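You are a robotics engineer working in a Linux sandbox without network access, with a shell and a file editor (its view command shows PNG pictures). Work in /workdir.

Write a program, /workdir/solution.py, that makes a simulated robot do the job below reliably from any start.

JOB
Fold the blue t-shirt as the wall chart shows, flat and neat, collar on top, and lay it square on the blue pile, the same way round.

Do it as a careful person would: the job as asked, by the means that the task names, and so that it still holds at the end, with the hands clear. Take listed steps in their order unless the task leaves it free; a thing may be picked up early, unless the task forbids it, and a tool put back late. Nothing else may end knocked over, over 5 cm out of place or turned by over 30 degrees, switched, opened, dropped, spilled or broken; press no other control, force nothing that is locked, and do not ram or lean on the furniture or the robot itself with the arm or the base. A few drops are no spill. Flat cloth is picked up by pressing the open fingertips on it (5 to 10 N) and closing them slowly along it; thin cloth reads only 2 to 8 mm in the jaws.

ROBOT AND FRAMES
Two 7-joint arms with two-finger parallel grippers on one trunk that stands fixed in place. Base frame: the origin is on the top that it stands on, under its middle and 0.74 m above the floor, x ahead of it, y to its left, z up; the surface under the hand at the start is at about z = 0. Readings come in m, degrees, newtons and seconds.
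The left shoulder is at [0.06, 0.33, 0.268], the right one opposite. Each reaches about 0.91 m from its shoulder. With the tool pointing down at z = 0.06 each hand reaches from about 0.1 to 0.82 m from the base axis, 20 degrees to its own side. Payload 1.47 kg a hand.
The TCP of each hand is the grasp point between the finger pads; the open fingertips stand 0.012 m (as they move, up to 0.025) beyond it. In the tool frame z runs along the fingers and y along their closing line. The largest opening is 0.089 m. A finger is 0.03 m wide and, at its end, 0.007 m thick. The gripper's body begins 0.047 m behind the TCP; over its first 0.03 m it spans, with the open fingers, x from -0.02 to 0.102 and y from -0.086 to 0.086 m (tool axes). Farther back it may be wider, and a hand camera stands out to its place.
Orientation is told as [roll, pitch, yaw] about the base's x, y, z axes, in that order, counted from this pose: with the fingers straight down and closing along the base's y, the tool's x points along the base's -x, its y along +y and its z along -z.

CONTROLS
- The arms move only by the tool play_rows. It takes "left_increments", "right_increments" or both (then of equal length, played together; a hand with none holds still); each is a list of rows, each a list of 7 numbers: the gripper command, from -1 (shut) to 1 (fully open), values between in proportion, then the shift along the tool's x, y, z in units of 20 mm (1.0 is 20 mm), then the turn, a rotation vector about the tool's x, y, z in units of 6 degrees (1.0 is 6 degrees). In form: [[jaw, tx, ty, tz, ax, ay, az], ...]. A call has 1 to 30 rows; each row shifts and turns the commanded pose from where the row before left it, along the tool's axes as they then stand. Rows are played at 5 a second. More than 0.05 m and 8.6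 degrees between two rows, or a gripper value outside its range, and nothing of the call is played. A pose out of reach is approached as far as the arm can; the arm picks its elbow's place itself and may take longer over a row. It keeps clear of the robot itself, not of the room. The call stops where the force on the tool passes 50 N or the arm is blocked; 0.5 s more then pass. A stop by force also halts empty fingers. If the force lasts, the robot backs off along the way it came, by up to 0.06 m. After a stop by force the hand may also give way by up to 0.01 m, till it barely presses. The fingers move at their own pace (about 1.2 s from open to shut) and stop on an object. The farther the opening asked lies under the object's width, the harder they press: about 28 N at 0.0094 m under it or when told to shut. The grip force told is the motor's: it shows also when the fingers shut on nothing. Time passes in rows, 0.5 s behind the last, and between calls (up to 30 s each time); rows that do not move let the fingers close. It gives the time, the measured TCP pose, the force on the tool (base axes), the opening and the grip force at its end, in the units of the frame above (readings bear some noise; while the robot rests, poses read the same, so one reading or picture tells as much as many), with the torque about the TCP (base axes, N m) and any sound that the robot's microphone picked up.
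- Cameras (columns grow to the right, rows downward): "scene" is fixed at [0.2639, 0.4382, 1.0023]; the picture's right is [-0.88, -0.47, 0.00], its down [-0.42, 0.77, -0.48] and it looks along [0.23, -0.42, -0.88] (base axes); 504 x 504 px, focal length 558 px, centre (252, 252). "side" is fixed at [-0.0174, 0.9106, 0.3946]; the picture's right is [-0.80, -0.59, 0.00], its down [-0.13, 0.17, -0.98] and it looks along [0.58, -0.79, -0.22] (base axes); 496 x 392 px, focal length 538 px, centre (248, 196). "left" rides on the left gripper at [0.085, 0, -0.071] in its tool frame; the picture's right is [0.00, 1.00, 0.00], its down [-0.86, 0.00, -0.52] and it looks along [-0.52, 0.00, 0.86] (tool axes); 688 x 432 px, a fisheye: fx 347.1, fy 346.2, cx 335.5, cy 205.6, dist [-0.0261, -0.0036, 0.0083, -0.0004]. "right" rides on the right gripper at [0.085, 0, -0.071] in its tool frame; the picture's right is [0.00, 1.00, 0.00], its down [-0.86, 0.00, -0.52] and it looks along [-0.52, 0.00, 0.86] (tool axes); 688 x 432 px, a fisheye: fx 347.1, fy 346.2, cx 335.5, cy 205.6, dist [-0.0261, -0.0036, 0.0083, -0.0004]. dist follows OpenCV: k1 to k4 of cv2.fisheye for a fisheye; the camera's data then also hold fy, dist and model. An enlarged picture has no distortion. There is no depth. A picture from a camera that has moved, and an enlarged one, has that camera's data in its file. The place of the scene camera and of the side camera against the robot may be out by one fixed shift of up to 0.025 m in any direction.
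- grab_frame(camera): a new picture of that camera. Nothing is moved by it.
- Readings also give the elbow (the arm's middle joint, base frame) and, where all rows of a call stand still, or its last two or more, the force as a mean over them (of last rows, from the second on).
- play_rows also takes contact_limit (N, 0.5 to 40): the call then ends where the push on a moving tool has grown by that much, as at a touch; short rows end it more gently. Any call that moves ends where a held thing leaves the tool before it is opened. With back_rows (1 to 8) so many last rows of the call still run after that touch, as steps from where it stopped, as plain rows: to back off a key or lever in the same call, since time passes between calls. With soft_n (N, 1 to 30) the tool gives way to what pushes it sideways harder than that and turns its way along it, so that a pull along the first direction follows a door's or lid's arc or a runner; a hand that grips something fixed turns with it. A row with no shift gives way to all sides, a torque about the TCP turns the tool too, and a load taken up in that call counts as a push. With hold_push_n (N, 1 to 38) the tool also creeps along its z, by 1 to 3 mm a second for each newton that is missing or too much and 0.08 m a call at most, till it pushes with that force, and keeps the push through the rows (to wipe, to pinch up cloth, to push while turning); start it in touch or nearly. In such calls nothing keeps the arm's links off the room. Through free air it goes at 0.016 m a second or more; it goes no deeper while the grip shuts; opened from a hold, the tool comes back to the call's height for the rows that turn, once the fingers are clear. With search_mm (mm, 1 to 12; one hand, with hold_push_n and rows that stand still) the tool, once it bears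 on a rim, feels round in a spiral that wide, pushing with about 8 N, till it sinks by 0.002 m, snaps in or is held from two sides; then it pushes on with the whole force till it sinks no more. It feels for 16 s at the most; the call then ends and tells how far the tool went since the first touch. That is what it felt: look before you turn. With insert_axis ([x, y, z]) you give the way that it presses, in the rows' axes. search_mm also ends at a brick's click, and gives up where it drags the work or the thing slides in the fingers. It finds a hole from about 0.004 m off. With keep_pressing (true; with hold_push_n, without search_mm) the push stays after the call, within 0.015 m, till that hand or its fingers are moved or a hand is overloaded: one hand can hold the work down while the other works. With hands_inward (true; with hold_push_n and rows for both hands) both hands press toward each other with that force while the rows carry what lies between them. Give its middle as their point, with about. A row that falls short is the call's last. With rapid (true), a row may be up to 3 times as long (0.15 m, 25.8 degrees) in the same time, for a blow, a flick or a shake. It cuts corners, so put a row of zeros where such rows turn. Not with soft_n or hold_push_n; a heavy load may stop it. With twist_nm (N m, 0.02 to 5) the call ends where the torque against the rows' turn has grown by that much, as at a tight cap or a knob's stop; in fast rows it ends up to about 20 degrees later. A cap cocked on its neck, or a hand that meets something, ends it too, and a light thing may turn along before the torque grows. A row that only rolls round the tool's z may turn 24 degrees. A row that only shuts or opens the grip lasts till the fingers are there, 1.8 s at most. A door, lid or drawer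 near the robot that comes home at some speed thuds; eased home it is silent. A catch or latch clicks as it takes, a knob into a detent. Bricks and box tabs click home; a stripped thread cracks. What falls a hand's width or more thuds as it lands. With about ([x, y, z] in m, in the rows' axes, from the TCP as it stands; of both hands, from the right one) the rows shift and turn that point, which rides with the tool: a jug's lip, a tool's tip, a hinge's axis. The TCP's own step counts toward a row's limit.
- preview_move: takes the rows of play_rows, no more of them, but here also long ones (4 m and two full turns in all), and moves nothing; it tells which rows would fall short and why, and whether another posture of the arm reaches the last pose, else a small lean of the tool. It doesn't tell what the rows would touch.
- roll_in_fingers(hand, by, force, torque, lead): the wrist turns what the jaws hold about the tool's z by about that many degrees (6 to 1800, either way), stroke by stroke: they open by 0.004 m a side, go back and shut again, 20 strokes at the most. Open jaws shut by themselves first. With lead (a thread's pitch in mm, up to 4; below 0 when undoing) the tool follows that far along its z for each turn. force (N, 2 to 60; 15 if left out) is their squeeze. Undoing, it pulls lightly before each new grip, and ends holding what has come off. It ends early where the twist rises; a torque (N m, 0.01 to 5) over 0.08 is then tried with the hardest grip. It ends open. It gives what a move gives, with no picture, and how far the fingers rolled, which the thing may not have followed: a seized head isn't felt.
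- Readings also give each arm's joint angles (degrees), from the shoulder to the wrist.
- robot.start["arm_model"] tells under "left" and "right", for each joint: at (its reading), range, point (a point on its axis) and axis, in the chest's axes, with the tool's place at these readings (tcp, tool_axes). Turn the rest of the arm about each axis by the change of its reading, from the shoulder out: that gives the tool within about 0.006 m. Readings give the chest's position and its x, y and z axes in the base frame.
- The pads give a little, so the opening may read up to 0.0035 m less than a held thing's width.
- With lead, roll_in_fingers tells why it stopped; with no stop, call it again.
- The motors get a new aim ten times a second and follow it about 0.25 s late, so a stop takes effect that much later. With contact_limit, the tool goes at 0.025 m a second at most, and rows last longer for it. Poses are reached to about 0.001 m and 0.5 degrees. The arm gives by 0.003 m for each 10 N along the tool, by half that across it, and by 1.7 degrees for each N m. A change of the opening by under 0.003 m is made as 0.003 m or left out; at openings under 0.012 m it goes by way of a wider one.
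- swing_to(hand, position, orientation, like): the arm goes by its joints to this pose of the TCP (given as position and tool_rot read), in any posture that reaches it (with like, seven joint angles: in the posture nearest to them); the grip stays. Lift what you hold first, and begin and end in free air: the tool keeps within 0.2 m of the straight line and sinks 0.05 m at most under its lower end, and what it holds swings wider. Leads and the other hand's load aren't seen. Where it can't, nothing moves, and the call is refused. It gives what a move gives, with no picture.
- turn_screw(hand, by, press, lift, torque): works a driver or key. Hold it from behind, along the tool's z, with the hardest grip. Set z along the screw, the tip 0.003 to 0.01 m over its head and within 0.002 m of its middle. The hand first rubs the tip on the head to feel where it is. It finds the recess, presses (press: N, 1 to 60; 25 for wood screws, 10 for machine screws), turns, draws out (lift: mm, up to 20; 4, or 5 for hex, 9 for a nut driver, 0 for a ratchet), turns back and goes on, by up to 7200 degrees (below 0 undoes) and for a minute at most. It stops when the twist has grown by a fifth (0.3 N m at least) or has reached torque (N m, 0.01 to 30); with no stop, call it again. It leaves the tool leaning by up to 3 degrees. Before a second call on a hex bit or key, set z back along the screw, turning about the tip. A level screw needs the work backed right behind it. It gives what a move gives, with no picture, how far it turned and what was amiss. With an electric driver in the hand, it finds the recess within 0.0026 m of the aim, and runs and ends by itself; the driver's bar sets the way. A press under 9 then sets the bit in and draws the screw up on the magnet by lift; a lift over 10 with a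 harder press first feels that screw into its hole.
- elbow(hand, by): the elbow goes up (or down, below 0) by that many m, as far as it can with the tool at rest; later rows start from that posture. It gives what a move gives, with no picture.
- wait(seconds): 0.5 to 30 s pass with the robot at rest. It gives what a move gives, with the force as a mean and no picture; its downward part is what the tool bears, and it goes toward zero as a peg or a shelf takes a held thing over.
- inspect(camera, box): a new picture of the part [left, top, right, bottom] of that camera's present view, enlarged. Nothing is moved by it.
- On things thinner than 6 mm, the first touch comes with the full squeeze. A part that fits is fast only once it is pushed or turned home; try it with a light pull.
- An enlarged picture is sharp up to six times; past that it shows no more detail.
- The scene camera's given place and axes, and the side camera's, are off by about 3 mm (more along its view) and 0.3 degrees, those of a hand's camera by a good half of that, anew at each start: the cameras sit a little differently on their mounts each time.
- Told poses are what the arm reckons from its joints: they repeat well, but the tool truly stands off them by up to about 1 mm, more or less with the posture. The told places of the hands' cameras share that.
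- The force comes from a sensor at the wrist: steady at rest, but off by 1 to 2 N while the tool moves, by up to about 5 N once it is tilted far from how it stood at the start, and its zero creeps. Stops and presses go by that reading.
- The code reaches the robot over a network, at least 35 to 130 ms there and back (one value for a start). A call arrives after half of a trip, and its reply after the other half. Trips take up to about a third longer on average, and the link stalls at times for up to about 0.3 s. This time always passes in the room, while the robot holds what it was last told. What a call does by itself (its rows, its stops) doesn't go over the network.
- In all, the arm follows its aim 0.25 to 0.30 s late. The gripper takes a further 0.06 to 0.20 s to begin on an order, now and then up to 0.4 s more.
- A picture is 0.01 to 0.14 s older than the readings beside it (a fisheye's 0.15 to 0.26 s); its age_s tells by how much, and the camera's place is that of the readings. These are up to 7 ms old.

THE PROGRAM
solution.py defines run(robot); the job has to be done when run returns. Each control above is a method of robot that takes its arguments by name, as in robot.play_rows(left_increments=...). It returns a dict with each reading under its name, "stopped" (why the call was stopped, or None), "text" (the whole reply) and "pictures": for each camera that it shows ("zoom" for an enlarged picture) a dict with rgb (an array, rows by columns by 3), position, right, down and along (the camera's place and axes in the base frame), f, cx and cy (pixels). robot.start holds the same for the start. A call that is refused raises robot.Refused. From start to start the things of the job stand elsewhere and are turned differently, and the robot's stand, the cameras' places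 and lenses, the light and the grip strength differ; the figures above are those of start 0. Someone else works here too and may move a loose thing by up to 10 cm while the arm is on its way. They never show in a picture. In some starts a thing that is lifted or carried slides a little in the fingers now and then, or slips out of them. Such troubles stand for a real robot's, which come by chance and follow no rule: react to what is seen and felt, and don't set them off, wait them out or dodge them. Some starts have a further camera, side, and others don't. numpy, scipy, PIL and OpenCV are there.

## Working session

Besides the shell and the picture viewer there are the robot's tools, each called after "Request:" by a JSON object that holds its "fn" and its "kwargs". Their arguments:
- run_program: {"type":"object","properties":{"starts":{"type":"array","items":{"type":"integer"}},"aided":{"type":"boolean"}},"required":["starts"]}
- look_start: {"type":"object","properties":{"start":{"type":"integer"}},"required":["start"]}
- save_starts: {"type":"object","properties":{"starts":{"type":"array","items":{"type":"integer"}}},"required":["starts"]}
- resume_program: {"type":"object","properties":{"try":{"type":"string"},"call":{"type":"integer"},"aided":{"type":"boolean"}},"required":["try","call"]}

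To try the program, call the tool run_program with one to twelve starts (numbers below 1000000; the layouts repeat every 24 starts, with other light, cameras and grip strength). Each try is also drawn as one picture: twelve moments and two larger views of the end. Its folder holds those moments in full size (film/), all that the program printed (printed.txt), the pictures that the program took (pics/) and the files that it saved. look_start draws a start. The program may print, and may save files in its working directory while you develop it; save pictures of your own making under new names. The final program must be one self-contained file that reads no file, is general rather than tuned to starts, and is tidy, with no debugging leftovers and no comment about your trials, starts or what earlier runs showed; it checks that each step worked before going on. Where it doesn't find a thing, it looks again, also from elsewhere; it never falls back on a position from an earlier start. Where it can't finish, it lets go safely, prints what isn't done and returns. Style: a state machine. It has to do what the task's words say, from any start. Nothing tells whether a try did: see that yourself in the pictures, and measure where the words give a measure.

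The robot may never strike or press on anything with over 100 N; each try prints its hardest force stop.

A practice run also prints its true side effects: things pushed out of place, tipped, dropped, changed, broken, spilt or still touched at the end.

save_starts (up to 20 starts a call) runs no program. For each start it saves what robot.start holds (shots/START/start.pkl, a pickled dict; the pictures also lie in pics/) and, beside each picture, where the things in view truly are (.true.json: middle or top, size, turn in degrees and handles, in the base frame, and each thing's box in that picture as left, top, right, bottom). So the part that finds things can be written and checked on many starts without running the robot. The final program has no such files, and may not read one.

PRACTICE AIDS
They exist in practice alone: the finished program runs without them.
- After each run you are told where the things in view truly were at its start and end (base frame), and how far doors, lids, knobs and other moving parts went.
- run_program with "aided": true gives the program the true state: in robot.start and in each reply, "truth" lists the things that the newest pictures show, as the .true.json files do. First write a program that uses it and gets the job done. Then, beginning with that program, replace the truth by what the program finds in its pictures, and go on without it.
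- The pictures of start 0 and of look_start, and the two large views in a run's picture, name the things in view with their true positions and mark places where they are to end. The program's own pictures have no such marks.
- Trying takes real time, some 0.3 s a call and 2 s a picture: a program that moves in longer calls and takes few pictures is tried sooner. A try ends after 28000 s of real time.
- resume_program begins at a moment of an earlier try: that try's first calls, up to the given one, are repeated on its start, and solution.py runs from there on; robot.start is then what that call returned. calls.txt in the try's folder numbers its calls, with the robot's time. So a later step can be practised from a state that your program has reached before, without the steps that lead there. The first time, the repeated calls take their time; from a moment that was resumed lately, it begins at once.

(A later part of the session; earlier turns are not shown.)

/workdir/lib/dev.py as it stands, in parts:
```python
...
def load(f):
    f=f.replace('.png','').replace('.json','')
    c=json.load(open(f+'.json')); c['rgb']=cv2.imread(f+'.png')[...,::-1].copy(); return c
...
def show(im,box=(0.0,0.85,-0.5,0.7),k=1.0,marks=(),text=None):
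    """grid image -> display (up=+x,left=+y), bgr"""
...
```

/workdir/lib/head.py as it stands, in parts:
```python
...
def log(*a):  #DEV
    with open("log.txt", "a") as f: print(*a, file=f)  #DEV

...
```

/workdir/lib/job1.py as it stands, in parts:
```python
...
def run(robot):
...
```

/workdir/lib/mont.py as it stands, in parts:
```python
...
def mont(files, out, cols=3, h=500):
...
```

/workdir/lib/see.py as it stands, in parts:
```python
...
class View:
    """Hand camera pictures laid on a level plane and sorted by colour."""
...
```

```bash
cd /workdir; cat lib/job1.py
```

```text
REST = {"left": np.array([0.27, 0.24, 0.38]), "right": np.array([0.30, -0.24, 0.38])}
PRINT_ON_PILE = np.array([-0.037, 0.004])


def prints(view):
    """Poses of the whole chest prints in view: the middle of the gold word, heading for the red star."""
    found = []
    for piece in pieces(grown(view.gold, 0.008)):
        word = GRID[piece & view.gold]
        if not 0.0017 < len(word) * CELL**2 < 0.0042:
            continue
        middle = word.mean(0)
        star = GRID[view.red]
        star = star[np.abs(length(star - middle)[:, 0] - 0.042) < 0.016]
        if len(star) > 30:
            short = np.linalg.eigh(np.cov(word.T))[1][:, 0]
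            found.append(np.array([*middle, heading(short * np.sign(short @ (star.mean(0) - middle)))]))
    return found


def find_pile(view, last=None):
    best = None
    for pose in prints(view):
        pose[:2] = placed(-PRINT_ON_PILE, pose)
        inside, around = (filled(placed(rectangle(FOLDED + more), pose)) for more in (-0.03, 0.09))
        score = view.cloth[inside].mean() - view.cloth[around & ~grown(inside, 0.035)].mean()
        if last is not None:
            score += 1 - np.linalg.norm(pose[:2] - last[:2]) / 0.12
        if score > 0.6 and (best is None or score > best[0]):
            best = score, pose
    return last if best is None else best[1]


def shadow_of(pose, height, eye):
    """The cells of a view from eye that a folded shirt of this height hides."""
    foot = placed(rectangle(FOLDED + 0.026), pose)
    top = eye[:2] + (foot - eye[:2]) * eye[2] / (eye[2] - height)
    return filled(cv2.convexHull(np.vstack([foot, top]).astype(np.float32))[:, 0])


def in_frames(frames, pts):
    """Points (stage, 3) of each of the frames (..., 3) in the base frame."""
    pts = np.asarray(pts, float)
    xy = frames[..., None, :2] + turned(pts[:, :2], frames[..., 2:])
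    return np.concatenate([xy, np.broadcast_to(pts[:, 2:], xy.shape[:-1] + (1,))], -1)


def beside(stages, v):
    return np.asarray(stages, float) + [0, v, 0]


def lay_stages(hang):
    return np.array([(hang + 0.06, 0, hang + 0.02), (0.05, 0, 0.035), (0, 0, 0.012)])


def arc(start, end, z0, z1):
    start, end = np.asarray(start, float), np.asarray(end, float)
    rise = 0.35 * np.linalg.norm(end - start)
    return np.array([(*start, z0), (*(start + 0.33 * (end - start)), z0 + rise), (*(start + 0.67 * (end - start)), z1 + rise), (*end, z1)])


def cover(polygon):
    """Points on the rim of a shape and inside it."""
    rim = resample(np.asarray(polygon, float), 0.03, closed=True)
    return np.vstack([rim, polygon, (rim[::2] + rim.mean(0)) / 2])


class Job:
    def __init__(self, robot):
        self.arms = Arms(robot)
        self.room = self.pile = None
        self.pile_top = 0.04
        self.last = None
        self.lays = 0

    def truth(self, name="blue t-shirt"):
        return [t for t in self.arms.now['truth'] if t['name'] == name]

    def start(self):
        A = self.arms
        A.spin({hand: A.pose(hand)[3] - SIDE[hand] * A.now[hand + "_joint angles"][6] for hand in HANDS})
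        A.move({hand: [*REST[hand], 0, 0, 0] for hand in HANDS}, tag="home")
        for hand in HANDS:
            joints = A.now[hand + "_joint angles"]
            if max(abs(joints[2]), abs(joints[4])) > 60:
                A.call("swing_to", hand=hand, position=A.now[hand + "_position"], orientation=A.now[hand + "_tool_rot"], like=[15, -35, 0, 125, 0, 90, 15])
        self.look()
        return self.judge

    def rest(self):
        A = self.arms
        ways = {}
        for hand in HANDS:
            q = A.pose(hand)
            twist = q[3] - bearing_of(hand, q[:3], q[4:])
            ways[hand] = [*REST[hand], heading(REST[hand] - SHOULDER[hand]) + twist - np.clip(twist, -40, 40), 0, 0]
            if np.linalg.norm(q[:3] - REST[hand]) < 0.01: ways[hand] = q
        A.move(ways, gap=OPEN, tag="rest")
        A.spin({hand: 0.0 for hand in HANDS})

    def look(self, over=(0.34, 0.18)):
        A = self.arms
        self.rest()
        eye = np.array([*over, 0.56])
        if self.room is not None:
            spots = GRID[(self.room.from_tall > 0.13) & (length(GRID - SHOULDER["left"][:2])[..., 0] < 0.46) & (GRID[..., 0] > 0.28) & (GRID[..., 1] > 0.03)]
            eye[:2] = spots[np.argmin(length(spots - eye[:2]))]
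        pictures = []
        for lean in (8, 36):
            A.move({"left": [*(eye - tool_axes(0, (lean, 0)) @ CAMERA_ON_HAND), 0, lean, 0]}, rest=1, tag="look")
            pictures.append(A.picture("left"))
        self.view = View(pictures)
        self.pile = find_pile(View(pictures, self.pile_top - 0.004), self.pile)
        self.hidden = shadow_of(self.pile, self.pile_top, eye)
        cloth = self.view.cloth & ~self.hidden
        if self.room is not None:
            cloth &= self.room.from_tall > -0.03
        else:
            cloth &= grown(self.view.bare & (length(GRID - eye[:2])[..., 0] < 0.33), 0.12)
        self.shirt = Outline(pieces(ndimage.binary_opening(cloth))[0])
        if self.room is None:
            self.room = Room(self.view, self.shirt.mask | self.hidden)
        pile = filled(placed(rectangle(FOLDED + 0.015), self.pile))
        self.free = np.minimum(self.room.from_any, distance_to(pile) - distance_to(~pile))
        T = self.truth()
        log("LOOK", A.n, "pile", self.pile, "area", round(self.shirt.area, 4), *([T[0]['own_corners'], T[0]['neck'], T[0]['lies_open'], T[0]['top_z']] if T else []))

    def judge(self):
        self.fits = {name: self.shirt.find(line) for name, line in PARTS.items()}
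        self.whole = max((self.shirt.settle(WHOLE, pose) for pose, _ in self.fits.values()), key=lambda f: f[1])
        log("JUDGE", {k: round(f[1], 2) for k, f in self.fits.items()}, self.whole)
        top = max((self.fits[k] for k in PARTS if k != "hem"), key=lambda f: f[1])
        hem = self.fits["hem"][1] > 0.8
        if self.whole[1] > 0.8 and (abs(wrap(self.whole[0][2] - 180)) < 50):
            return self.fold_sides
        if self.lays >= 5:
            return self.fold_sides if hem and self.whole[1] > 0.55 else None
        self.lays += 1
        if hem and not (self.last == "hem" and top[1] > 0.75):
            self.last = "hem"
            return self.lay_by_hem
        if top[1] > 0.75:
            self.last = "shoulders"
            self.top = top[0]
            return self.lay_by_shoulders
        if self.last == "string":
            self.last = "spread"
            return self.spread
        self.last = "string"
        return self.string_out

    def spots(self, shape, headings, keep=1500):
        """Frames in which a shape has most room on the table, and that room."""
        frames = np.stack(np.meshgrid(np.arange(0.08, 0.75, 0.02), np.arange(-0.3, 0.6, 0.02), headings), -1).reshape(-1, 3)
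        frames = frames[self.free[cell(frames)] > 0]
        fit = self.free[cell(frames[:, None, :2] + turned(cover(shape), frames[:, 2:]))].min(1)
        order = np.argsort(-np.minimum(fit, 0.02) + 0.03 * length(frames[:, :2] + turned(np.mean(shape, 0), frames[:, 2]) - [0.38, 0.1])[:, 0])[:keep]
        return frames[order], np.minimum(fit[order], AMPLE)

    def both(self, frames, stages, apart, side, level=None):
        """Both hands through stages of the frames, the left one on this side of their x."""
        level = [False] * len(stages) if level is None else level
        line = frames[..., 2:] + 90 * side + np.zeros(len(stages))
        return pair_path(self.room, in_frames(frames, beside(stages, side * apart / 2)), in_frames(frames, beside(stages, -side * apart / 2)), line, np.zeros(2), level)

    def one(self, pts, line, lean, level):
        options = []
        for hand, other in (HANDS, HANDS[::-1]):
            q, score = hand_path(self.room, hand, pts, line + np.zeros(len(pts)), lean, level)
            idle = np.r_[REST[other], 0, 0, 0]
            score = min(score, (arms_apart(q, idle) if hand == "left" else arms_apart(idle, q)).min())
            options.append(({hand: q}, float(score) + 0.005 * SIDE[hand]))
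        return max(options, key=lambda o: o[1])

    def take(self, paths, shifts=None, gap=0.04):
        """Pinch the cloth at the first pose of each path."""
        A = self.arms
        shifts = shifts or {hand: np.zeros(2) for hand in paths}
        if "left" not in paths or abs(A.pose("left")[4]) > 1:
            A.move({"left": [*REST["left"], 0, 0, 0]}, tag="level")
        A.spin({hand: q[0, 3] - bearing_of(hand, q[0, :3], q[0, 4:]) + heading(REST[hand] - SHOULDER[hand]) for hand, q in paths.items()})
        down = {hand: q[0] - np.r_[shifts[hand], 0, 0, 0, 0] for hand, q in paths.items()}
        if not A.move({hand: [q + [0, 0, 0.09, 0, 0, 0], q + [0, 0, 0.02, 0, 0, 0]] for hand, q in down.items()}, gap=gap, tag="over"):
            raise Slipped("the hands did not get to the cloth")
        A.move(down, step=0.01, tag="down")
        A.pinch(shifts)

    def carry(self, paths, tag="carry", **how):
        A = self.arms
        if not A.move(paths, tag=tag, **how) or not all(map(A.holds, paths)):
            raise Slipped("the cloth did not come along")

    def let_go(self, hands, wipe=(0, 0), shots=False):
        A = self.arms
        if shots: A.picture(list(hands)[0])
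        A.move({hand: A.pose(hand) for hand in hands}, gap=0.03, tag="open")
        if shots: A.picture(list(hands)[0])
        ways = {}
        for hand in hands:
            q = A.pose(hand) + [*wipe, 0.15 * np.linalg.norm(wipe), 0, 0, 0]
            back = q - np.r_[0.04 * leaned(DOWN, q[4:]), 0, 0, 0]
            ways[hand] = [q, back, back + [0, 0, 0.05, 0, 0, 0]]
        A.move(ways, step=0.025, tag="away")

    def string_out(self):
        rim, mask = self.shirt.pts, self.shirt.mask
        sharp = 1 - ndimage.gaussian_filter(mask.astype(np.float32), 0.014 / CELL)[cell(rim)]
        sharp += 0.6 * length(rim - self.shirt.middle)[:, 0] - 0.3 * (distance_to(self.hidden)[cell(rim)] < 0.04) - 0.3 * (self.room.from_tall[cell(rim)] < 0.07)
        tip = rim[np.argmax(sharp)]
        inward = unit(GRID[mask & (length(GRID - tip)[..., 0] < 0.035)].mean(0) - tip)
        grip, spare = self.one(np.array([[*(tip + 0.018 * inward), 0.005]]), heading(inward) + 90, np.zeros(2), [True])
        hand, = grip
        frames, fit = self.spots([(0, -0.03), (0.25, -0.08), (0.53, -0.05), (0.53, 0.05), (0.25, 0.08), (0, 0.03)], SIDE[hand] * np.arange(-150, -29, 15.0))
        stages = np.array([(0.55, 0, 0.54), (0.07, 0, 0.06), (0, 0, 0.012)])
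        line = frames[:, 2:] + np.zeros(3)
        _, alone = hand_path(self.room, hand, in_frames(frames, stages), line, np.zeros(2), [False] * 3)
        _, again = self.both(frames + np.c_[0.25 * toward(frames[:, 2]), 90 + 0 * fit], [(0, 0, 0.004)], 0.48, SIDE[hand], [True])
        k = np.argmax(np.min([fit, alone, again], 0) + 0.1 * (fit + alone + again) - 1e-4 * np.abs(np.abs(frames[:, 2]) - 90) - 0.02 * length(frames[:, :2] + 0.25 * toward(frames[:, 2]) - [0.4, 0.15])[:, 0])
        log("STRING", hand, tip, spare, frames[k], fit[k], alone[k], again[k])
        pts = np.vstack([grip[hand][0, :3], [*self.shirt.middle, 0.3], in_frames(frames[k], stages)])
        bearing = np.array([heading(p - SHOULDER[hand]) for p in pts])
        twist = grip[hand][0, 3] - bearing[0]
        end = frames[k, 2] - bearing[-1] + 180 * np.arange(-3, 4)
        end = end[np.argmin(np.abs(end - twist) + 10 * np.maximum(np.abs(end) - 150, 0))]
        path, _ = hand_path(self.room, hand, pts, bearing + np.interp(range(5), [0, 3], [twist, end]), np.zeros(2), [True] + [False] * 4, sides=(0,))
        self.take(grip)
        self.carry({hand: path[1:3]}, "lift", ease=5)
        self.carry({hand: path[3:]}, "lay", ease=3, step=0.04)
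        self.let_go([hand])
        self.look(placed((0.22, 0), frames[k]))
        return self.judge

    def relay(self, a, b, inward, bite, shape, hang, headings, extra=None, gap=0.04):
        """Pinch the cloth at a and b, lift it clear and draw it down flat where there is most room."""
        if not -1 < heading(a - b) <= 180:
            a, b = b, a
        apart, line = np.linalg.norm(a - b), heading(a - b)
        frames, fit = self.spots(shape, headings)
        side = np.where(wrap(frames[:, 2]) > -90, np.where(wrap(frames[:, 2]) < 90, 1, -1), -1)
        score = np.zeros(len(frames))
        for s in (1, -1):
            if (side == s).any():
                terms = [fit[side == s], self.both(frames[side == s], lay_stages(hang), apart, s)[1]] + (extra(frames[side == s], s) if extra else [])
                score[side == s] = np.min(terms, 0) + 0.1 * np.sum(terms, 0)
        k = np.argmax(score - 5e-5 * np.abs(wrap(2 * frames[:, 2])))
        frame, side = frames[k], side[k]
        end = line + wrap(frame[2] + 90 * side - line)
        middle = np.vstack([[*(a + b) / 2, 0.003], [*((a + b) / 2 + 0.7 * (self.shirt.middle - (a + b) / 2)), 0.6 * hang], in_frames(frame, lay_stages(hang))])
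        lines = np.array([line, line + 0.3 * (end - line), end, end, end])
        half = np.c_[toward(lines) * (apart - 0.002) / 2, np.zeros(5)]
        paths, spare = pair_path(self.room, middle + half, middle - half, lines, np.zeros(2), [True] + [False] * 4)
        log("RELAY", self.last, a, b, round(apart, 3), frame, side, fit[k], score[k], spare)
        self.take(paths, {hand: inward * gap / 2 for hand in HANDS}, gap)
        self.carry({hand: q[1:3] for hand, q in paths.items()}, "lift", ease=6)
        try: self.arms.call("grab_frame", camera="side")
        except self.arms.robot.Refused: pass
        self.carry({hand: q[3:] for hand, q in paths.items()}, "lay", ease=3, step=0.035)
        self.let_go(HANDS, wipe=-0.02 * V['wipe'] * toward(frame[2]), shots=True)
        self.look(placed((hang / 2, 0), frame))
        return self.judge

    def spread(self):
        rim = self.shirt.pts[::2]
        i, j = np.unravel_index(np.argmax(length(rim[:, None] - rim)), (len(rim), len(rim)))
        ends = [GRID[self.shirt.mask & (length(GRID - rim[k])[..., 0] < 0.028)].mean(0) for k in (i, j)]
        half = np.linalg.norm(ends[0] - ends[1]) / 2 + 0.015
        return self.relay(*ends, np.zeros(2), 0, [(-0.02, -half), (0.33, -0.15), (0.33, 0.15), (-0.02, half)], 0.33, np.arange(0, 360, 10.0), gap=0.05)

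    def lay_by_shoulders(self):
        grips = []
        for sign in (1, -1):
            for v in (V['seam'], 0.135, 0.11, 0.085, 0.06):
                edge = np.array([np.interp(v, HALF[:4:-1, 1], HALF[:4:-1, 0]), sign * v])
                if self.shirt.gaps(placed(edge, self.top), np.zeros(2))[1] < 0.008:
                    break
            grips.append(edge - [0.022, 0])
        u = np.mean(grips, 0)[0]
        return self.relay(*placed(grips, self.top), -toward(self.top[2]), 0.02, (WHOLE - [u, 0]) * [-1, 1], u, np.arange(0, 360, 10.0),
                          lambda frames, s: [self.both(frames, [(u - 0.015, 0, 0.003)], 0.28, s, [True])[1]])

    def lay_by_hem(self):
        pose = self.fits["hem"][0]
        bite = V['bite']
        grips = placed([(bite, BODY - 0.016), (bite, 0.016 - BODY)], pose)
        return self.relay(*grips, toward(pose[2]), bite, WHOLE - [bite, 0], LENGTH - bite, np.arange(140, 221, 10.0),
                          lambda frames, s: [self.both(frames, [(0, 0, 0.003), (0.21, 0, 0.15), (0.4, 0, 0.003)], 0.14, s, [True, False, True])[1]])

    def fold_over(self, pose, starts, ends, z=0.003, z1=0.011, tag="fold", bite=None):
        """Pinch at the points starts (in the shirt's frame) and lay them over onto the points ends."""
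        way = unit(turned(np.subtract(ends[0], starts[0]), pose[2]))
        arcs = [in_frames(pose, arc(s, e, z, z1)) for s, e in zip(starts, ends)]
        lean = -way * np.array([0, 0.2, 0.7, 1])[:, None] * V['lean']
        level = [True, False, False, False]
        if len(arcs) == 1:
            paths, spare = self.one(arcs[0], heading(way) + 90, lean, level)
        else:
            options = []
            for l, r in (arcs, arcs[::-1]):
                line = heading(way) + 90 * np.sign(turned(way, 90) @ (l - r)[0, :2])
                options.append(pair_path(self.room, l, r, line + np.zeros(4), lean, level))
            paths, spare = max(options, key=lambda o: o[1])
        log("FOLD", tag, list(paths), np.round(starts, 3).tolist(), np.round(ends, 3).tolist(), spare)
        if spare < -0.015 and len(arcs) == 2: return False
        gap = V['gap']
        self.take(paths, {hand: way * gap / 2 * V['shift'] for hand in paths}, gap)
        self.carry({hand: q[1:] for hand, q in paths.items()}, tag, ease=2, step=0.03)
        self.let_go(paths, wipe=0.025 * V['wipe'] * way, shots=True)
        return True

    def fold_sides(self):
        pose = self.whole[0]
        bite, F = V['bite'], FOLDED[1] / 2
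        def corner(at, sign):
            """the rim's outermost point near where a corner should be"""
            rim = local(self.shirt.pts, pose) * [1, sign]
            near = rim[length(rim - at)[:, 0] < 0.06]
            if not len(near): return at
            return near[np.argmax(near @ ([-0.7, 0.7] if at is HEM else [0, 1]))]
        def job(at, sign):
            c = corner(at, sign)
            off = np.array([0.016, -bite]) if at is HEM else np.array([-0.003, -bite - 0.006])
            return (c + off) * [1, sign], np.array([(at + off)[0], 2 * F - (at + off)[1] + 0.008]) * [1, sign]
        for sign in (1, -1):
            if V['order'] == 'two' and self.fold_over(pose, *zip(job(HEM, sign), job(SLEEVE, sign)), tag="side2"):
                self.look(placed((LENGTH / 2, 0), pose))
                continue
            for at in ((HEM, SLEEVE) if V['order'] == 'hem' else (SLEEVE, HEM)):
                s, e = job(at, sign)
                self.fold_over(pose, [s], [e], tag="side", z1=0.011 if at is HEM else 0.014)
                self.look(placed((LENGTH / 2, 0), pose))
        self.flat = pose
        return self.fold_hem

    def measure(self, pose):
        """Pose of the cloth's upright box, from the middle of its hem end, and its length and width."""
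        (cx, cy), size, angle = cv2.minAreaRect(self.shirt.pts.astype(np.float32))
        turn = pose[2] + (angle - pose[2] + 45) % 90 - 45
        rim = local(self.shirt.pts, [0, 0, turn])
        low, high = np.percentile(rim, [4, 96], axis=0)
        log("MEASURE", high - low, turn - pose[2], rim.max(0) - rim.min(0))
        return np.array([*turned([low[0], (low[1] + high[1]) / 2], turn), turn]), high - low

    def fold_hem(self):
        pose, size = self.measure(self.flat)
        bite = V['bite']
        vs = [0.0] if V['hemhands'] == 1 else [0.07, -0.07]
        end = size[0] - 0.01 - bite - 0.008
        if not self.fold_over(pose, [(bite, v) for v in vs], [(end, v) for v in vs], z=0.004, z1=0.018, tag="hem"):
            self.fold_over(pose, [(bite, 0)], [(end, 0)], z=0.004, z1=0.018, tag="hem")
        self.look(placed((0.33, 0), pose))
        return self.turn_over

    def turn_over(self):
        pose, size = self.measure(self.flat)
        bite = V['bite'] + 0.01
        collar = V['end'] == 'collar'
        u = size[0] - bite if collar else bite
        hang = size[0] - bite
        T = self.truth("folded blue t-shirt")
        log("pile truth", T)
        if collar:
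            frame = np.array([*placed((hang - size[0] / 2 - 0.005, 0), self.pile), self.pile[2] + 180])
        else:
            frame = np.array([*placed((size[0] / 2 - hang + 0.005, 0), self.pile), self.pile[2]])
        stages = np.array([(hang + 0.03, 0, hang + 0.02), (0.04, 0, 0.05), (0, 0, 0.018)]) + [0, 0, self.pile_top]
        line = wrap(pose[2] - 90)
        end = self.pile[2] + 90
        middle = np.vstack([[*placed((u, 0), pose), 0.007], [*placed((size[0] / 2, 0), pose), 0.8 * hang], [*placed((size[0] / 2, 0), pose), hang + 0.07], in_frames(frame, stages)])
        lines = np.array([line, line, line, end, end, end])
        half = np.c_[toward(lines) * 0.068, np.zeros(6)]
        lean = toward(frame[2]) * np.array([0, 0, 0, 0, 0.8, 1])[:, None] * V['lean']
        paths, spare = pair_path(self.room, middle + half, middle - half, lines, lean, [True] + [False] * 5)
        log("TURN", V['end'], frame, spare)
        inward = toward(pose[2]) * (-1 if collar else 1)
        gap = 0.05
        self.take(paths, {hand: inward * gap / 2 * V['shift'] for hand in HANDS}, gap)
        self.carry({hand: q[1:4] for hand, q in paths.items()}, "lift", ease=4, step=0.04)
        self.carry({hand: q[4:] for hand, q in paths.items()}, "lay", ease=2, step=0.03)
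        self.let_go(HANDS, wipe=-0.025 * V['wipe'] * toward(frame[2]), shots=True)
        A = self.arms
        self.rest()
        for lean in (8, 36):
            A.move({"right": [*(np.array([*self.pile[:2], 0.42]) - tool_axes(0, (lean, 0)) @ CAMERA_ON_HAND), 0, lean, 0]}, rest=1, tag="look")
            A.picture("right")
        log("END", self.truth())
        return None


V = {}
def run(robot):
    import traceback
    job = Job(robot)
    key = tuple(job.truth()[0]['centre'][:2])
    rows = {(0.425,0.044):('sleeve',.015,1,0,0,2,'collar',.135,.04),   #5
            (0.415,0.044):('sleeve',.025,1,0,0,2,'fold',.11,.04),   #7
            (0.415,0.069):('sleeve',.015,1,30,0,2,'collar',.16,.04),  #9
            (0.391,0.065):('sleeve',.015,1,0,1,1,'collar',.135,.04), #12
            (0.408,0.038):('hem',.015,1,0,1,2,'fold',.16,.04),      #13
            (0.479,0.136):('hem',.025,1,30,0,2,'fold',.11,.04),   #14
            (0.374,0.101):('hem',.015,0,0,0,1,'fold',.135,.03),     #17
            (0.477,0.055):('two',.02,1,0,1,2,'collar',.135,.04),    #18
            (0.318,0.134):('sleeve',.02,0,0,1,2,'fold',.16,.04),    #23
            (0.43,0.158):('two',.02,1,30,1,2,'collar',.11,.05)}     #3
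    V.update(zip(('order','bite','shift','lean','wipe','hemhands','end','seam','gap'), rows.get(key, rows[(0.425,0.044)])))
    log(V)
    state = job.start
    while state and job.arms.now['time'] < 420:
        try:
            try:
                state = state()
            except Slipped as e:
                log("SLIPPED", e)
                job.let_go(HANDS); job.look(); job.last = None
                state = job.judge if state.__name__ not in ('fold_sides', 'fold_hem', 'turn_over') else None
        except Exception:
            log(traceback.format_exc()); return
```

```bash
cd /workdir; for s in 3 18 5; do echo == $s; grep -v '^#' runs/008_start$s/log.txt | cut -c1-330; done; ls runs/008_start3/pics | grep png | tr '\n' ' '; ls runs/008_start3
```

```text
== 3
{'order': 'two', 'bite': 0.02, 'shift': 1, 'lean': 30, 'wipe': 1, 'hemhands': 2, 'end': 'collar', 'seam': 0.11, 'gap': 0.05}
LOOK 7 pile [ 0.304 -0.184 30.313] area 0.0344 [[0.42, 0.188, 0.001], [0.405, 0.162, 0.002], [0.466, 0.112, 0.001], [0.342, 0.159, 0.006]] [0.507, 0.183, 0.012] 0.24 0.062
JUDGE {'hem': 0.35, 'collar': 0.39, 'one sleeve': 0.36, 'other sleeve': 0.34} (array([  0.521,   0.174, 218.459]), 0.12295035976795707)
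STRING left [0.467 0.262] 0.044588635779598235 [  0.5    0.42 -90.  ] 0.04 0.038984398692057824 0.03899695153531234
   short 0.0076 [array([ 26.,  15.,  28.,  58., -10.,  74., -77.])]
   short 0.0041 [array([  -8.,   15.,   -3.,  133.,    1.,   32., -103.])]
LOOK 22 pile [ 0.304 -0.182 31.315] area 0.0369 [[0.536, 0.243, 0.002], [0.547, 0.142, 0.011], [0.447, 0.17, 0.011], [0.534, 0.383, 0.007]] [0.577, 0.311, 0.02] 0.27 0.054
JUDGE {'hem': 0.41, 'collar': 0.44, 'one sleeve': 0.57, 'other sleeve': 0.37} (array([  0.855,   0.241, 183.774]), 0.16440736052712532)
RELAY spread [0.519 0.45 ] [0.549 0.161] 0.291 [  0.56   0.3  240.  ] -1 0.04 0.04664695180725231 0.038770950890813796
   short 0.0051 [array([ 11., -32.,  34., 117.,  17.,  91.,  10.]), array([  22.,    2.,    5.,   91.,   -1.,   87., -122.])]
LOOK 40 pile [ 0.304 -0.182 30.087] area 0.0445 [[0.462, 0.172, 0.004], [0.711, 0.232, 0.007], [0.572, 0.118, 0.008], [0.444, 0.316, 0.008]] [0.547, 0.325, 0.002] 0.31 0.064
JUDGE {'hem': 0.39, 'collar': 0.38, 'one sleeve': 0.41, 'other sleeve': 0.38} (array([0.458, 0.265, 3.734]), 0.12546669896380142)
STRING left [0.568 0.115] 0.04450959960857711 [  0.5    0.42 -90.  ] 0.04 0.038984398692057824 0.03899695153531234
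LOOK 54 pile [ 0.304 -0.182 31.009] area 0.0568 [[0.494, -0.043, 0.002], [0.445, 0.109, 0.012], [0.512, 0.424, 0.018], [0.558, -0.005, 0.002]] [0.525, 0.228, 0.002] 0.41 0.04
JUDGE {'hem': 0.59, 'collar': 0.65, 'one sleeve': 0.45, 'other sleeve': 0.68} (array([   0.849,    0.135, -190.266]), 0.1972906505811972)
RELAY spread [0.508 0.424] [ 0.494 -0.03 ] 0.454 [ 0.3   0.06 50.  ] 1 0.014 0.016890549797121873 0.016906618813835567
   short 0.0084 [array([  6., -25., -26., 114., -11.,  88., -58.]), array([ 32.,  49.,  15.,  47., -16.,  35., -94.])]
LOOK 72 pile [ 0.304 -0.183 30.315] area 0.0854 [[0.476, -0.098, 0.003], [0.415, 0.066, 0.012], [0.11, 0.187, 0.014], [0.564, 0.215, 0.007]] [0.314, 0.288, 0.002] 0.6 0.034
JUDGE {'hem': 0.56, 'collar': 0.82, 'one sleeve': 0.88, 'other sleeve': 0.53} (array([ 0.367, -0.146, 96.866]), 0.3354292194125122)
RELAY shoulders [0.429 0.259] [0.211 0.23 ] 0.22 [  0.22   0.2  340.  ] 1 0.018000001 0.026530953062237208 0.02813662872294785
   short 0.0047 [array([16., 25.,  0., 54., -1., 82., 87.]), array([-121.,  -34.,  117.,   52.,   34.,   96.,  -58.])]
   short 0.0042 [array([ 13., -19.,  -5., 172.,  -2.,  39.,  81.]), array([-48., -28., 124., 132.,  39.,  38., -24.])]
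LOOK 89 pile [ 0.304 -0.184 30.189] area 0.1307 [[0.637, 0.196, 0.009], [0.52, -0.035, 0.002], [0.208, -0.031, 0.01], [0.331, 0.351, 0.001]] [0.188, 0.213, 0.002] 0.88 0.026
JUDGE {'hem': 0.65, 'collar': 0.71, 'one sleeve': 0.65, 'other sleeve': 0.62} (array([   0.59 ,    0.055, -202.862]), 0.33527161956956747)
== 18
{'order': 'two', 'bite': 0.02, 'shift': 1, 'lean': 0, 'wipe': 1, 'hemhands': 2, 'end': 'collar', 'seam': 0.135, 'gap': 0.04}
LOOK 7 pile [ 0.269 -0.266  7.517] area 0.0351 [[0.468, 0.085, 0.001], [0.452, 0.06, 0.002], [0.509, 0.007, 0.001], [0.388, 0.062, 0.006]] [0.555, 0.075, 0.012] 0.25 0.062
JUDGE {'hem': 0.36, 'collar': 0.39, 'one sleeve': 0.38, 'other sleeve': 0.39} (array([  0.565,   0.06 , 212.814]), 0.12257077947896566)
STRING left [0.365 0.006] 0.04488674395072256 [  0.4    0.42 -90.  ] 0.04 0.03895173520029644 0.039232405199151874
   short 0.0073 [array([ 68.,  16., -22.,  48.,   9.,  94.,  43.])]
LOOK 21 pile [ 0.271 -0.265  7.7  ] area 0.0408 [[0.376, 0.311, 0.034], [0.376, 0.285, 0.044], [0.408, 0.035, 0.023], [0.383, 0.054, 0.028]] [0.365, 0.067, 0.006] 0.29 0.053
JUDGE {'hem': 0.51, 'collar': 0.38, 'one sleeve': 0.5, 'other sleeve': 0.52} (array([  0.338,   0.214, 353.011]), 0.17421293798652307)
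RELAY spread [0.406 0.41 ] [0.405 0.045] 0.365 [0.16 0.06 0.  ] 1 0.04 0.04712127394351734 0.03897052997166835
   short 0.0053 [array([130., -55., -69.,  83., -55., 112., -44.]), array([ 36.,  14., -16.,  77.,   3.,  90., -69.])]
LOOK 39 pile [ 0.269 -0.268  6.869] area 0.0352 [[0.134, 0.142, 0.006], [0.134, 0.122, 0.017], [0.135, -0.128, 0.026], [0.112, -0.106, 0.004]] [0.159, -0.103, 0.006] 0.26 0.064
JUDGE {'hem': 0.62, 'collar': 0.44, 'one sleeve': 0.5, 'other sleeve': 0.5} (array([  0.225,   0.051, 192.946]), 0.21399178992558907)
STRING left [ 0.122 -0.13 ] 0.015278127604658687 [  0.4    0.42 -90.  ] 0.04 0.03895173520029644 0.039232405199151874
   short 0.005 [array([ 74., -22., -96., 152., -41.,  34., 105.])]
LOOK 52 pile [ 0.271 -0.264  8.59 ] area 0.054 [[0.361, -0.013, 0.002], [0.416, 0.101, 0.015], [0.386, 0.448, 0.01], [0.459, -0.022, 0.002]] [0.473, 0.228, 0.002] 0.38 0.035
JUDGE {'hem': 0.7, 'collar': 0.59, 'one sleeve': 0.62, 'other sleeve': 0.46} (array([  0.475,   0.132, 175.456]), 0.22038958315111187)
RELAY spread [0.381 0.432] [ 0.442 -0.016] 0.452 [0.22 0.12 0.  ] 1 0.04 0.047028359448117486 0.039115649577009026
   short 0.0046 [array([ 40.,  25., -59.,  72.,  22.,  95.,  76.]), array([ 35.,  29., -21.,  55.,  10.,  97., -72.])]
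LOOK 69 pile [ 0.27  -0.267  7.018] area 0.1071 [[0.521, -0.048, 0.008], [0.526, 0.266, 0.011], [0.207, 0.362, 0.015], [0.223, -0.112, 0.006]] [0.31, 0.124, 0.007] 0.73 0.024
JUDGE {'hem': 0.96, 'collar': 0.44, 'one sleeve': 0.67, 'other sleeve': 0.65} (array([   0.524,    0.112, -180.921]), 0.5419568148006744)
RELAY hem [0.505 0.253] [ 0.501 -0.029] 0.282 [  0.6    0.06 150.  ] -1 0.04 0.015129630018506927 0.009525971849515636
LOOK 87 pile [ 0.271 -0.265  7.315] area 0.1384 [[0.519, -0.075, 0.006], [0.684, 0.186, 0.008], [0.432, 0.349, 0.001], [0.261, 0.064, 0.001]] [0.249, 0.271, 0.002] 0.94 0.034
JUDGE {'hem': 0.92, 'collar': 0.64, 'one sleeve': 0.62, 'other sleeve': 0.61} (array([  0.613,   0.055, 149.74 ]), 0.5227298631555543)
== 5
{'order': 'sleeve', 'bite': 0.015, 'shift': 1, 'lean': 0, 'wipe': 0, 'hemhands': 2, 'end': 'collar', 'seam': 0.135, 'gap': 0.04}
LOOK 7 pile [ 0.366 -0.227 13.323] area 0.0355 [[0.423, 0.075, 0.001], [0.402, 0.054, 0.002], [0.448, -0.009, 0.001], [0.34, 0.068, 0.006]] [0.506, 0.048, 0.012] 0.24 0.062
JUDGE {'hem': 0.39, 'collar': 0.4, 'one sleeve': 0.4, 'other sleeve': 0.41} (array([  0.516,   0.037, 203.501]), 0.1367186428689954)
STRING left [0.306 0.02 ] 0.044782442200187234 [  0.36   0.46 -90.  ] 0.04 0.03886571307191255 0.03931801409486352
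LOOK 21 pile [ 0.366 -0.226 12.982] area 0.0468 [[0.324, 0.352, 0.018], [0.312, 0.314, 0.03], [0.397, 0.063, 0.024], [0.374, 0.095, 0.034]] [0.331, 0.088, 0.002] 0.32 0.049
JUDGE {'hem': 0.67, 'collar': 0.45, 'one sleeve': 0.64, 'other sleeve': 0.54} (array([  0.435,   0.225, 188.293]), 0.20846615065176774)
RELAY spread [0.361 0.448] [0.402 0.072] 0.377 [0.2  0.16 0.  ] 1 0.04 0.045898154445940934 0.0380881516206963
   short 0.006 [array([-2., 12.,  1., 79., -0., 89., 89.]), array([ 32.,  28.,  -3.,  57.,   1.,  92., -60.])]
LOOK 38 pile [ 0.367 -0.227 13.299] area 0.0703 [[0.208, 0.316, 0.004], [0.23, 0.303, 0.001], [0.182, -0.035, 0.012], [0.469, 0.223, 0.009]] [0.322, 0.013, 0.002] 0.49 0.051
JUDGE {'hem': 0.48, 'collar': 0.53, 'one sleeve': 0.58, 'other sleeve': 0.53} (array([  0.057,   0.348, -34.381]), 0.18118993166003267)
STRING left [0.191 0.373] 0.025982191329328407 [  0.36   0.46 -90.  ] 0.04 0.03886571307191255 0.03931801409486352
   short 0.0044 [array([47.,  8.,  9., 55., -2., 99., 44.])]
LOOK 52 pile [ 0.367 -0.226 13.437] area 0.0475 [[0.334, 0.41, 0.002], [0.319, 0.386, 0.002], [0.345, 0.098, 0.007], [0.306, 0.147, 0.006]] [0.405, 0.136, 0.005] 0.34 0.043
JUDGE {'hem': 0.53, 'collar': 0.5, 'one sleeve': 0.5, 'other sleeve': 0.45} (array([  0.446,   0.283, 190.008]), 0.16775190616173397)
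RELAY spread [0.377 0.492] [0.398 0.105] 0.388 [0.18 0.1  0.  ] 1 0.0371814 0.044813597739051976 0.03892784620542494
   short 0.0046 [array([12.,  8., -9., 83.,  1., 89., 94.]), array([ 30.,  20.,  -6.,  68.,   2.,  93., -66.])]
LOOK 70 pile [ 0.367 -0.228 13.049] area 0.0798 [[0.225, 0.255, 0.008], [0.239, 0.25, 0.002], [0.194, -0.104, 0.005], [0.486, 0.137, 0.008]] [0.307, -0.052, 0.002] 0.54 0.041
JUDGE {'hem': 0.61, 'collar': 0.65, 'one sleeve': 0.53, 'other sleeve': 0.82} (array([  0.139,   0.355, -67.94 ]), 0.25557333936487897)
RELAY shoulders [0.406 0.055] [ 0.214 -0.057] 0.222 [  0.42   0.36 260.  ] -1 0.0395752 0.051188433321084664 -0.005190849304199219
   short 0.2266 [array([ 95., -50., -37., 136., -26.,  80., -10.]), array([ 37., -26.,   2., 130.,   8.,  73., -62.])]
SLIPPED the cloth did not come along
LOOK 84 pile [ 0.366 -0.226 13.166] area 0.0311 [[0.27, 0.099, 0.008], [0.285, 0.103, 0.002], [0.305, -0.138, 0.014], [0.271, 0.129, 0.001]] [0.346, -0.001, 0.027] 0.24 0.075
JUDGE {'hem': 0.41, 'collar': 0.39, 'one sleeve': 0.43, 'other sleeve': 0.47} (array([ -0.07 ,   0.105, -28.651]), 0.1313296427115941)
000_left.png 000_right.png 000_scene.png 000_side.png 006_left.png 008_left.png 025_left.png 027_left.png 037_side.png 039_left.png 042_left.png 048_left.png 050_left.png 067_left.png 069_left.png 078_side.png 081_left.png 083_left.png 089_left.png 091_left.png 100_side.png 102_left.png 104_left.png 109_left.png 111_left.png calls.txt
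film
film.png
log.txt
pics
printed.txt
solution.py
```

```bash
cd /workdir; cat runs/008_start18/calls.txt | head -30; cat lib/mont.py; python3 -c "
import json; print({k:v for k,v in json.load(open('runs/008_start18/pics/006_left.json')).items()})"; ls runs/008_start18/pics | grep png | tr '\n' ' '; grep '^#' runs/008_start18/log.txt | sed -n '1,40p' | cut -c1-200
```

```text
1 2.0 s play_rows
2 4.8 s play_rows
3 6.4 s play_rows
4 7.8 s play_rows
5 7.8 s grab_frame
6 9.4 s play_rows
7 9.5 s grab_frame
8 11.4 s play_rows
9 12.4 s play_rows
10 15.0 s play_rows
11 16.0 s play_rows
12 23.8 s play_rows
13 28.0 s play_rows
14 33.0 s play_rows
15 34.4 s play_rows
16 35.8 s play_rows
17 38.5 s play_rows
18 39.9 s play_rows
19 39.9 s grab_frame
20 41.5 s play_rows
21 41.6 s grab_frame
22 43.7 s play_rows
23 45.5 s play_rows
24 48.2 s play_rows
25 49.4 s play_rows
26 52.6 s play_rows
27 56.4 s play_rows
28 56.5 s grab_frame
29 60.5 s play_rows
30 60.5 s grab_frame
import sys, cv2, numpy as np
def mont(files, out, cols=3, h=500):
    ims=[]
    for f in files:
        im=cv2.imread(f) if isinstance(f,str) else f
        s=h/im.shape[0]; im=cv2.resize(im,None,fx=s,fy=s,interpolation=cv2.INTER_AREA if s<1 else cv2.INTER_CUBIC)
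        if isinstance(f,str): cv2.putText(im,f.split('/')[-1][:-4],(4,16),0,0.55,(0,0,255),2)
        ims.append(im)
    rows=[np.hstack([i[:h] if i.shape[0]>=h else np.pad(i,((0,h-i.shape[0]),(0,0),(0,0))) for i in ims[a:a+cols]]) for a in range(0,len(ims),cols)]
    W=max(r.shape[1] for r in rows)
    cv2.imwrite(out,np.vstack([np.pad(r,((0,0),(0,W-r.shape[1]),(0,0))) for r in rows]))
if __name__=='__main__':
    mont(sys.argv[4:],sys.argv[1],int(sys.argv[2]),int(sys.argv[3]))
{'position': [0.339, 0.1794, 0.561], 'right': [-0.0004, -1.0, 0.0013], 'down': [-0.9197, 0.0009, 0.3924], 'along': [-0.3924, -0.0011, -0.9197], 'f': 347.1, 'cx': 335.5, 'cy': 205.6, 'fy': 346.2, 'dist': [-0.0261, -0.0036, 0.0083, -0.0004], 'model': 'fisheye', 'age_s': 0.227}
000_left.png 000_right.png 000_scene.png 000_side.png 006_left.png 008_left.png 024_left.png 026_left.png 036_side.png 038_left.png 041_left.png 047_left.png 049_left.png 064_left.png 066_left.png 076_side.png 078_left.png 080_left.png 085_left.png 087_left.png 096_side.png 099_left.png 101_left.png 107_left.png 109_left.png #1 [3s t=2.0] spin  | l [0.468 0.32  0.232] [-27   0   0] F[0.4, -0.1, 0.3] w88.8 | r [ 0.459 -0.061  0.233] [34  0  0] F[0.0, 0.3, -0.1] w88.8
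#2 [7s t=4.8] home  | l [0.269 0.241 0.379] [0 0 0] F[-0.1, -0.1, 0.3] w88.8 | r [ 0.301 -0.241  0.38 ] [0 0 0] F[0.1, -0.1, -0.3] w88.8
#3 [9s t=6.4] rest  | l [0.269 0.241 0.379] [0 0 0] F[0.2, 0.0, 0.2] w88.8 | r [ 0.301 -0.241  0.38 ] [0 0 0] F[0.2, 0.0, 0.1] w88.8
#4 [11s t=7.8] look  | l [0.27  0.179 0.454] [0 8 0] F[-0.2, 0.2, 0.6] w88.8 | r [ 0.301 -0.241  0.38 ] [0 0 0] F[0.3, -0.4, -0.3] w88.8
#6 [16s t=9.4] look  | l [0.327 0.18  0.433] [ 0 36  0] F[0.0, 0.9, 1.0] w88.8 | r [ 0.301 -0.241  0.38 ] [0 0 0] F[0.3, 0.1, -0.2] w88.8
#8 [20s t=11.4] level  | l [0.27 0.24 0.38] [0 0 0] F[0.0, 0.0, 0.4] w88.8 | r [ 0.301 -0.241  0.38 ] [0 0 0] F[0.2, 0.0, -0.3] w88.8
#9 [22s t=12.4] spin  | l [0.27  0.241 0.38 ] [-35   0   0] F[-0.4, -0.4, -0.3] w88.8 | r [ 0.301 -0.241  0.38 ] [0 0 0] F[0.3, -0.1, -0.3] w88.8
#10 [32s t=15.0] over  | l [0.38  0.017 0.025] [-56   0   0] F[-0.7, 0.1, -0.2] w40.3 | r [ 0.301 -0.241  0.38 ] [0 0 0] F[0.2, 0.0, -0.1] w88.8
#11 [49s t=16.0] down  | l [0.381 0.016 0.008] [-55   0   0] F[-1.0, 1.6, 6.1] w40.3 | r [ 0.301 -0.241  0.38 ] [0 0 0] F[0.4, 0.0, -0.2] w88.8
#12 [186s t=23.8] pinch  | l [0.381 0.015 0.009] [-56   1  -1] F[0.4, 0.1, 7.1] w6.5 | r [ 0.301 -0.241  0.38 ] [0 0 0] F[-0.1, -0.2, 0.0] w88.8
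#13 [272s t=28.0] lift  | l [ 0.404 -0.133  0.539] [ -7  13 -19] F[0.2, 0.5, -0.1] w3.1 | r [ 0.301 -0.241  0.379] [0 0 0] F[0.2, -0.2, 0.0] w88.8
#14 [362s t=33.0] lay  | l [0.4   0.42  0.013] [90  0  0] F[-0.3, -1.1, 2.2] w2.9 | r [ 0.301 -0.241  0.38 ] [0 0 0] F[0.2, 0.1, -0.1] w88.8
#15 [382s t=34.4] open  | l [0.4   0.42  0.012] [90  0  0] F[-0.1, -0.1, 0.2] w30.0 | r [ 0.301 -0.241  0.38 ] [0 0 0] F[0.2, -0.2, 0.1] w88.8
#16 [399s t=35.8] away  | l [0.399 0.42  0.103] [90  0  0] F[-0.2, -0.1, 0.1] w30.0 | r [ 0.301 -0.241  0.38 ] [0 0 0] F[0.0, 0.1, -0.3] w88.8
#17 [402s t=38.5] rest  | l [0.27 0.24 0.38] [12  0  0] F[-0.1, 0.2, -0.1] w88.8 | r [ 0.301 -0.241  0.38 ] [0 0 0] F[0.1, -0.2, 0.1] w88.8
#18 [405s t=39.9] look  | l [0.33  0.2   0.453] [0 8 0] F[-0.6, 0.3, 0.5] w88.3 | r [ 0.301 -0.241  0.38 ] [0 0 0] F[0.2, -0.1, 0.0] w88.8
#20 [409s t=41.5] look  | l [0.387 0.2   0.432] [ 0 36  0] F[-0.2, 0.6, 1.0] w88.8 | r [ 0.301 -0.241  0.38 ] [0 0 0] F[0.2, -0.1, -0.1] w88.8
#22 [414s t=43.7] level  | l [0.27  0.239 0.38 ] [0 0 0] F[-0.1, -0.5, 0.0] w88.3 | r [ 0.301 -0.241  0.38 ] [0 0 0] F[0.1, 0.0, -0.1] w88.8
#23 [417s t=45.5] spin  | l [0.27  0.239 0.38 ] [-126    0    0] F[-0.4, -0.1, 0.3] w88.8 | r [ 0.301 -0.241  0.379] [63  0  0] F[0.0, -0.1, -0.2] w88.8
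#24 [426s t=48.2] over  | l [0.405 0.412 0.023] [-90   0   0] F[-0.1, -0.3, 0.0] w49.7 | r [0.405 0.047 0.024] [90  0  0] F[0.4, 0.4, 0.2] w49.9
#25 [443s t=49.4] down  | l [0.406 0.409 0.004] [-90   0   0] F[-0.4, -0.4, 0.3] w49.7 | r [0.406 0.045 0.002] [90  0  0] F[0.0, 0.0, 0.7] w49.9
#26 [513s t=52.6] pinch  | l [0.406 0.409 0.003] [-90   0   0] F[-0.8, -0.3, 6.3] w7.2 | r [0.409 0.047 0.003] [90  1  0] F[1.4, -0.9, 7.4] w6.0
#27 [601s t=56.4] lift  | l [0.551 0.241 0.347] [-90   0   0] F[-0.3, -0.4, 0.0] w7.2 | r [ 0.551 -0.121  0.345] [90  0  0] F[0.0, 0.3, -0.3] w5.3
#29 [694s t=60.5] lay  | l [0.16  0.238 0.016] [-90 -20  17] F[0.2, -0.9, -0.1] w6.7 | r [ 0.158 -0.121  0.015] [90 -3 -5] F[0.0, 0.1, 0.2] w5.3
#31 [720s t=61.7] open  | l [0.16  0.238 0.016] [-90 -19  17] F[-0.2, -0.8, -0.6] w30.0 | r [ 0.158 -0.121  0.015] [90 -3 -5] F[-0.1, 0.1, -0.1] w30.5
#33 [744s t=63.4] away  | l [0.153 0.227 0.106] [-90 -19  17] F[0.0, -1.0, -0.6] w30.0 | r [ 0.139 -0.117  0.108] [90 -3 -5] F[0.1, 0.2, 0.1] w30.5
#34 [751s t=65.8] rest  | l [0.27  0.239 0.38 ] [-29   0   0] F[0.0, 0.1, 0.2] w88.8 | r [ 0.301 -0.239  0.38 ] [21  0  0] F[0.0, 0.0, 0.1] w88.8
#35 [752s t=66.8] spin  | l [0.271 0.239 0.379] [0 0 1] F[-0.1, -0.3, -0.1] w88.8 | r [ 0.302 -0.238  0.38 ] [0 0 0] F[-0.1, -0.1, 0.0] w88.8
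#36 [755s t=68.6] look  | l [0.256 0.06  0.454] [0 8 0] F[0.1, 0.0, 0.3] w88.8 | r [ 0.302 -0.239  0.38 ] [0 0 0] F[-0.1, 0.0, -0.1] w88.8
#38 [759s t=70.2] look  | l [0.313 0.06  0.432] [ 0 36  0] F[-0.1, 0.8, 0.8] w88.8 | r [ 0.302 -0.238  0.38 ] [0 0 0] F[0.2, -0.1, -0.2] w88.8
#40 [763s t=72.2] level  | l [0.27  0.241 0.38 ] [-1  0  0] F[-0.2, 0.0, 0.0] w88.8 | r [ 0.302 -0.238  0.38 ] [0 0 0] F[0.3, 0.1, -0.1] w88.8
#41 [774s t=75.4] over  | l [ 0.133 -0.114  0.024] [-36   0   1] F[0.2, -0.7, 0.8] w40.1 | r [ 0.302 -0.238  0.38 ] [0 0 0] F[0.1, -0.1, -0.1] w88.8
#42 [795s t=76.6] down  | l [ 0.133 -0.116  0.007] [-36   0   0] F[-0.3, 1.1, 4.7] w40.3 | r [ 0.302 -0.238  0.38 ] [0 0 0] F[0.0, 0.1, -0.1] w88.8
#43 [862s t=79.8] pinch  | l [ 0.133 -0.116  0.007] [-36   0   0] F[0.7, 1.2, 6.4] w2.9 | r [ 0.302 -0.238  0.38 ] [0 0 0] F[0.2, -0.1, 0.0] w88.8
#44 [935s t=84.4] lift  | l [ 0.398 -0.129  0.54 ] [ 11  14 -20] F[-0.2, 0.2, -0.2] w2.9 | r [ 0.302 -0.238  0.38 ] [0 0 0] F[0.0, -0.1, -0.1] w88.8
#45 [1011s t=89.4] lay  | l [0.395 0.422 0.013] [90  0  0] F[0.0, -0.5, 0.5] w2.9 | r [ 0.302 -0.238  0.38 ] [0 0 0] F[0.2, -0.2, 0.1] w88.8
#46 [1032s t=90.8] open  | l [0.395 0.422 0.013] [90  0  0] F[-0.3, -0.2, 0.3] w29.5 | r [ 0.302 -0.238  0.38 ] [0 0 0] F[-0.1, -0.2, 0.0] w88.8
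#47 [1044s t=92.3] away  | l [0.396 0.421 0.103] [90  0  0] F[-0.2, 0.0, 0.1] w29.5 | r [ 0.302 -0.238  0.38 ] [0 0 0] F[0.2, 0.1, 0.1] w88.8
#48 [1049s t=94.9] rest  | l [0.27  0.239 0.381] [12  0  0] F[-0.1, -0.2, 0.0] w88.8 | r [ 0.302 -0.238  0.38 ] [0 0 0] F[0.2, 0.1, -0.1] w88.8
#49 [1052s t=96.3] look  | l [0.33  0.2   0.453] [0 8 0] F[-0.1, 0.1, 0.2] w88.8 | r [ 0.302 -0.238  0.38 ] [0 0 0] F[0.1, -0.2, 0.3] w88.8
```

```bash
cd /workdir; cat >> lib/dev.py <<'EOF'
import re,ast
def looks(run):
    fs=sorted(glob.glob(f'/workdir/runs/{run}/pics/*_left.json')+glob.glob(f'/workdir/runs/{run}/pics/*_right.json'))
    hi=[f for f in fs if not os.path.basename(f).startswith('000') and json.load(open(f))['position'][2]>0.4]
    return [(hi[i],hi[i+1]) for i in range(0,len(hi)-1,2)]
def looklines(run):
    out=[]
    for l in open(f'/workdir/runs/{run}/log.txt'):
        if l.startswith('LOOK'):
            m=re.search(r'(\[\[.*\]\]) (\[.*\]) (\S+) (\S+)',l)
            out.append((np.array(ast.literal_eval(m[1])),np.array(ast.literal_eval(m[2])),float(m[3])) if m else None)
    return out
def bright(rgb,g=0.6): return 255*(np.clip(rgb,0,255)/255)**g
EOF
cat > t.py <<'EOF'
from lib.dev import *
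def strip(run,k=0.85):
    ims=[]
    acts=[l for l in open(f'runs/{run}/log.txt') if l.startswith(('STRING','RELAY'))]
    for n,(pair,T) in enumerate(zip(looks(run),looklines(run))):
        v=View([load(f) for f in pair])
        marks=[(T[0][0],(0,0,255)),(T[0][1],(0,0,255)),(T[0][2],(0,255,0)),(T[0][3],(0,255,0)),(T[1],(0,255,255))]
        a=acts[n].split()[:2] if n<len(acts) else []
        if n<len(acts):
            g=[np.array(x.split(),float) for x in re.findall(r'\[([^\]]*)\]',acts[n])]
            marks+=[(p,(255,255,255)) for p in g[:1 if a[0]=='STRING' else 2]]
        ims.append(show(bright(v.rgb),box=(0.05,0.76,-0.2,0.55),k=k,marks=marks,text=f'{run[4:]} {T[2]} '+' '.join(a)))
    return ims
if __name__=='__main__':
    for name,ss in (('a',(3,18,12)),('b',(13,23,9)),('c',(17,7,14,5))):
        ims=[]
        for s in ss: ims+=strip(f'008_start{s}')
        mont(ims,f'v/s8{name}.png',6,ims[0].shape[0])
EOF
python3 t.py
```

```text
(no output)
```

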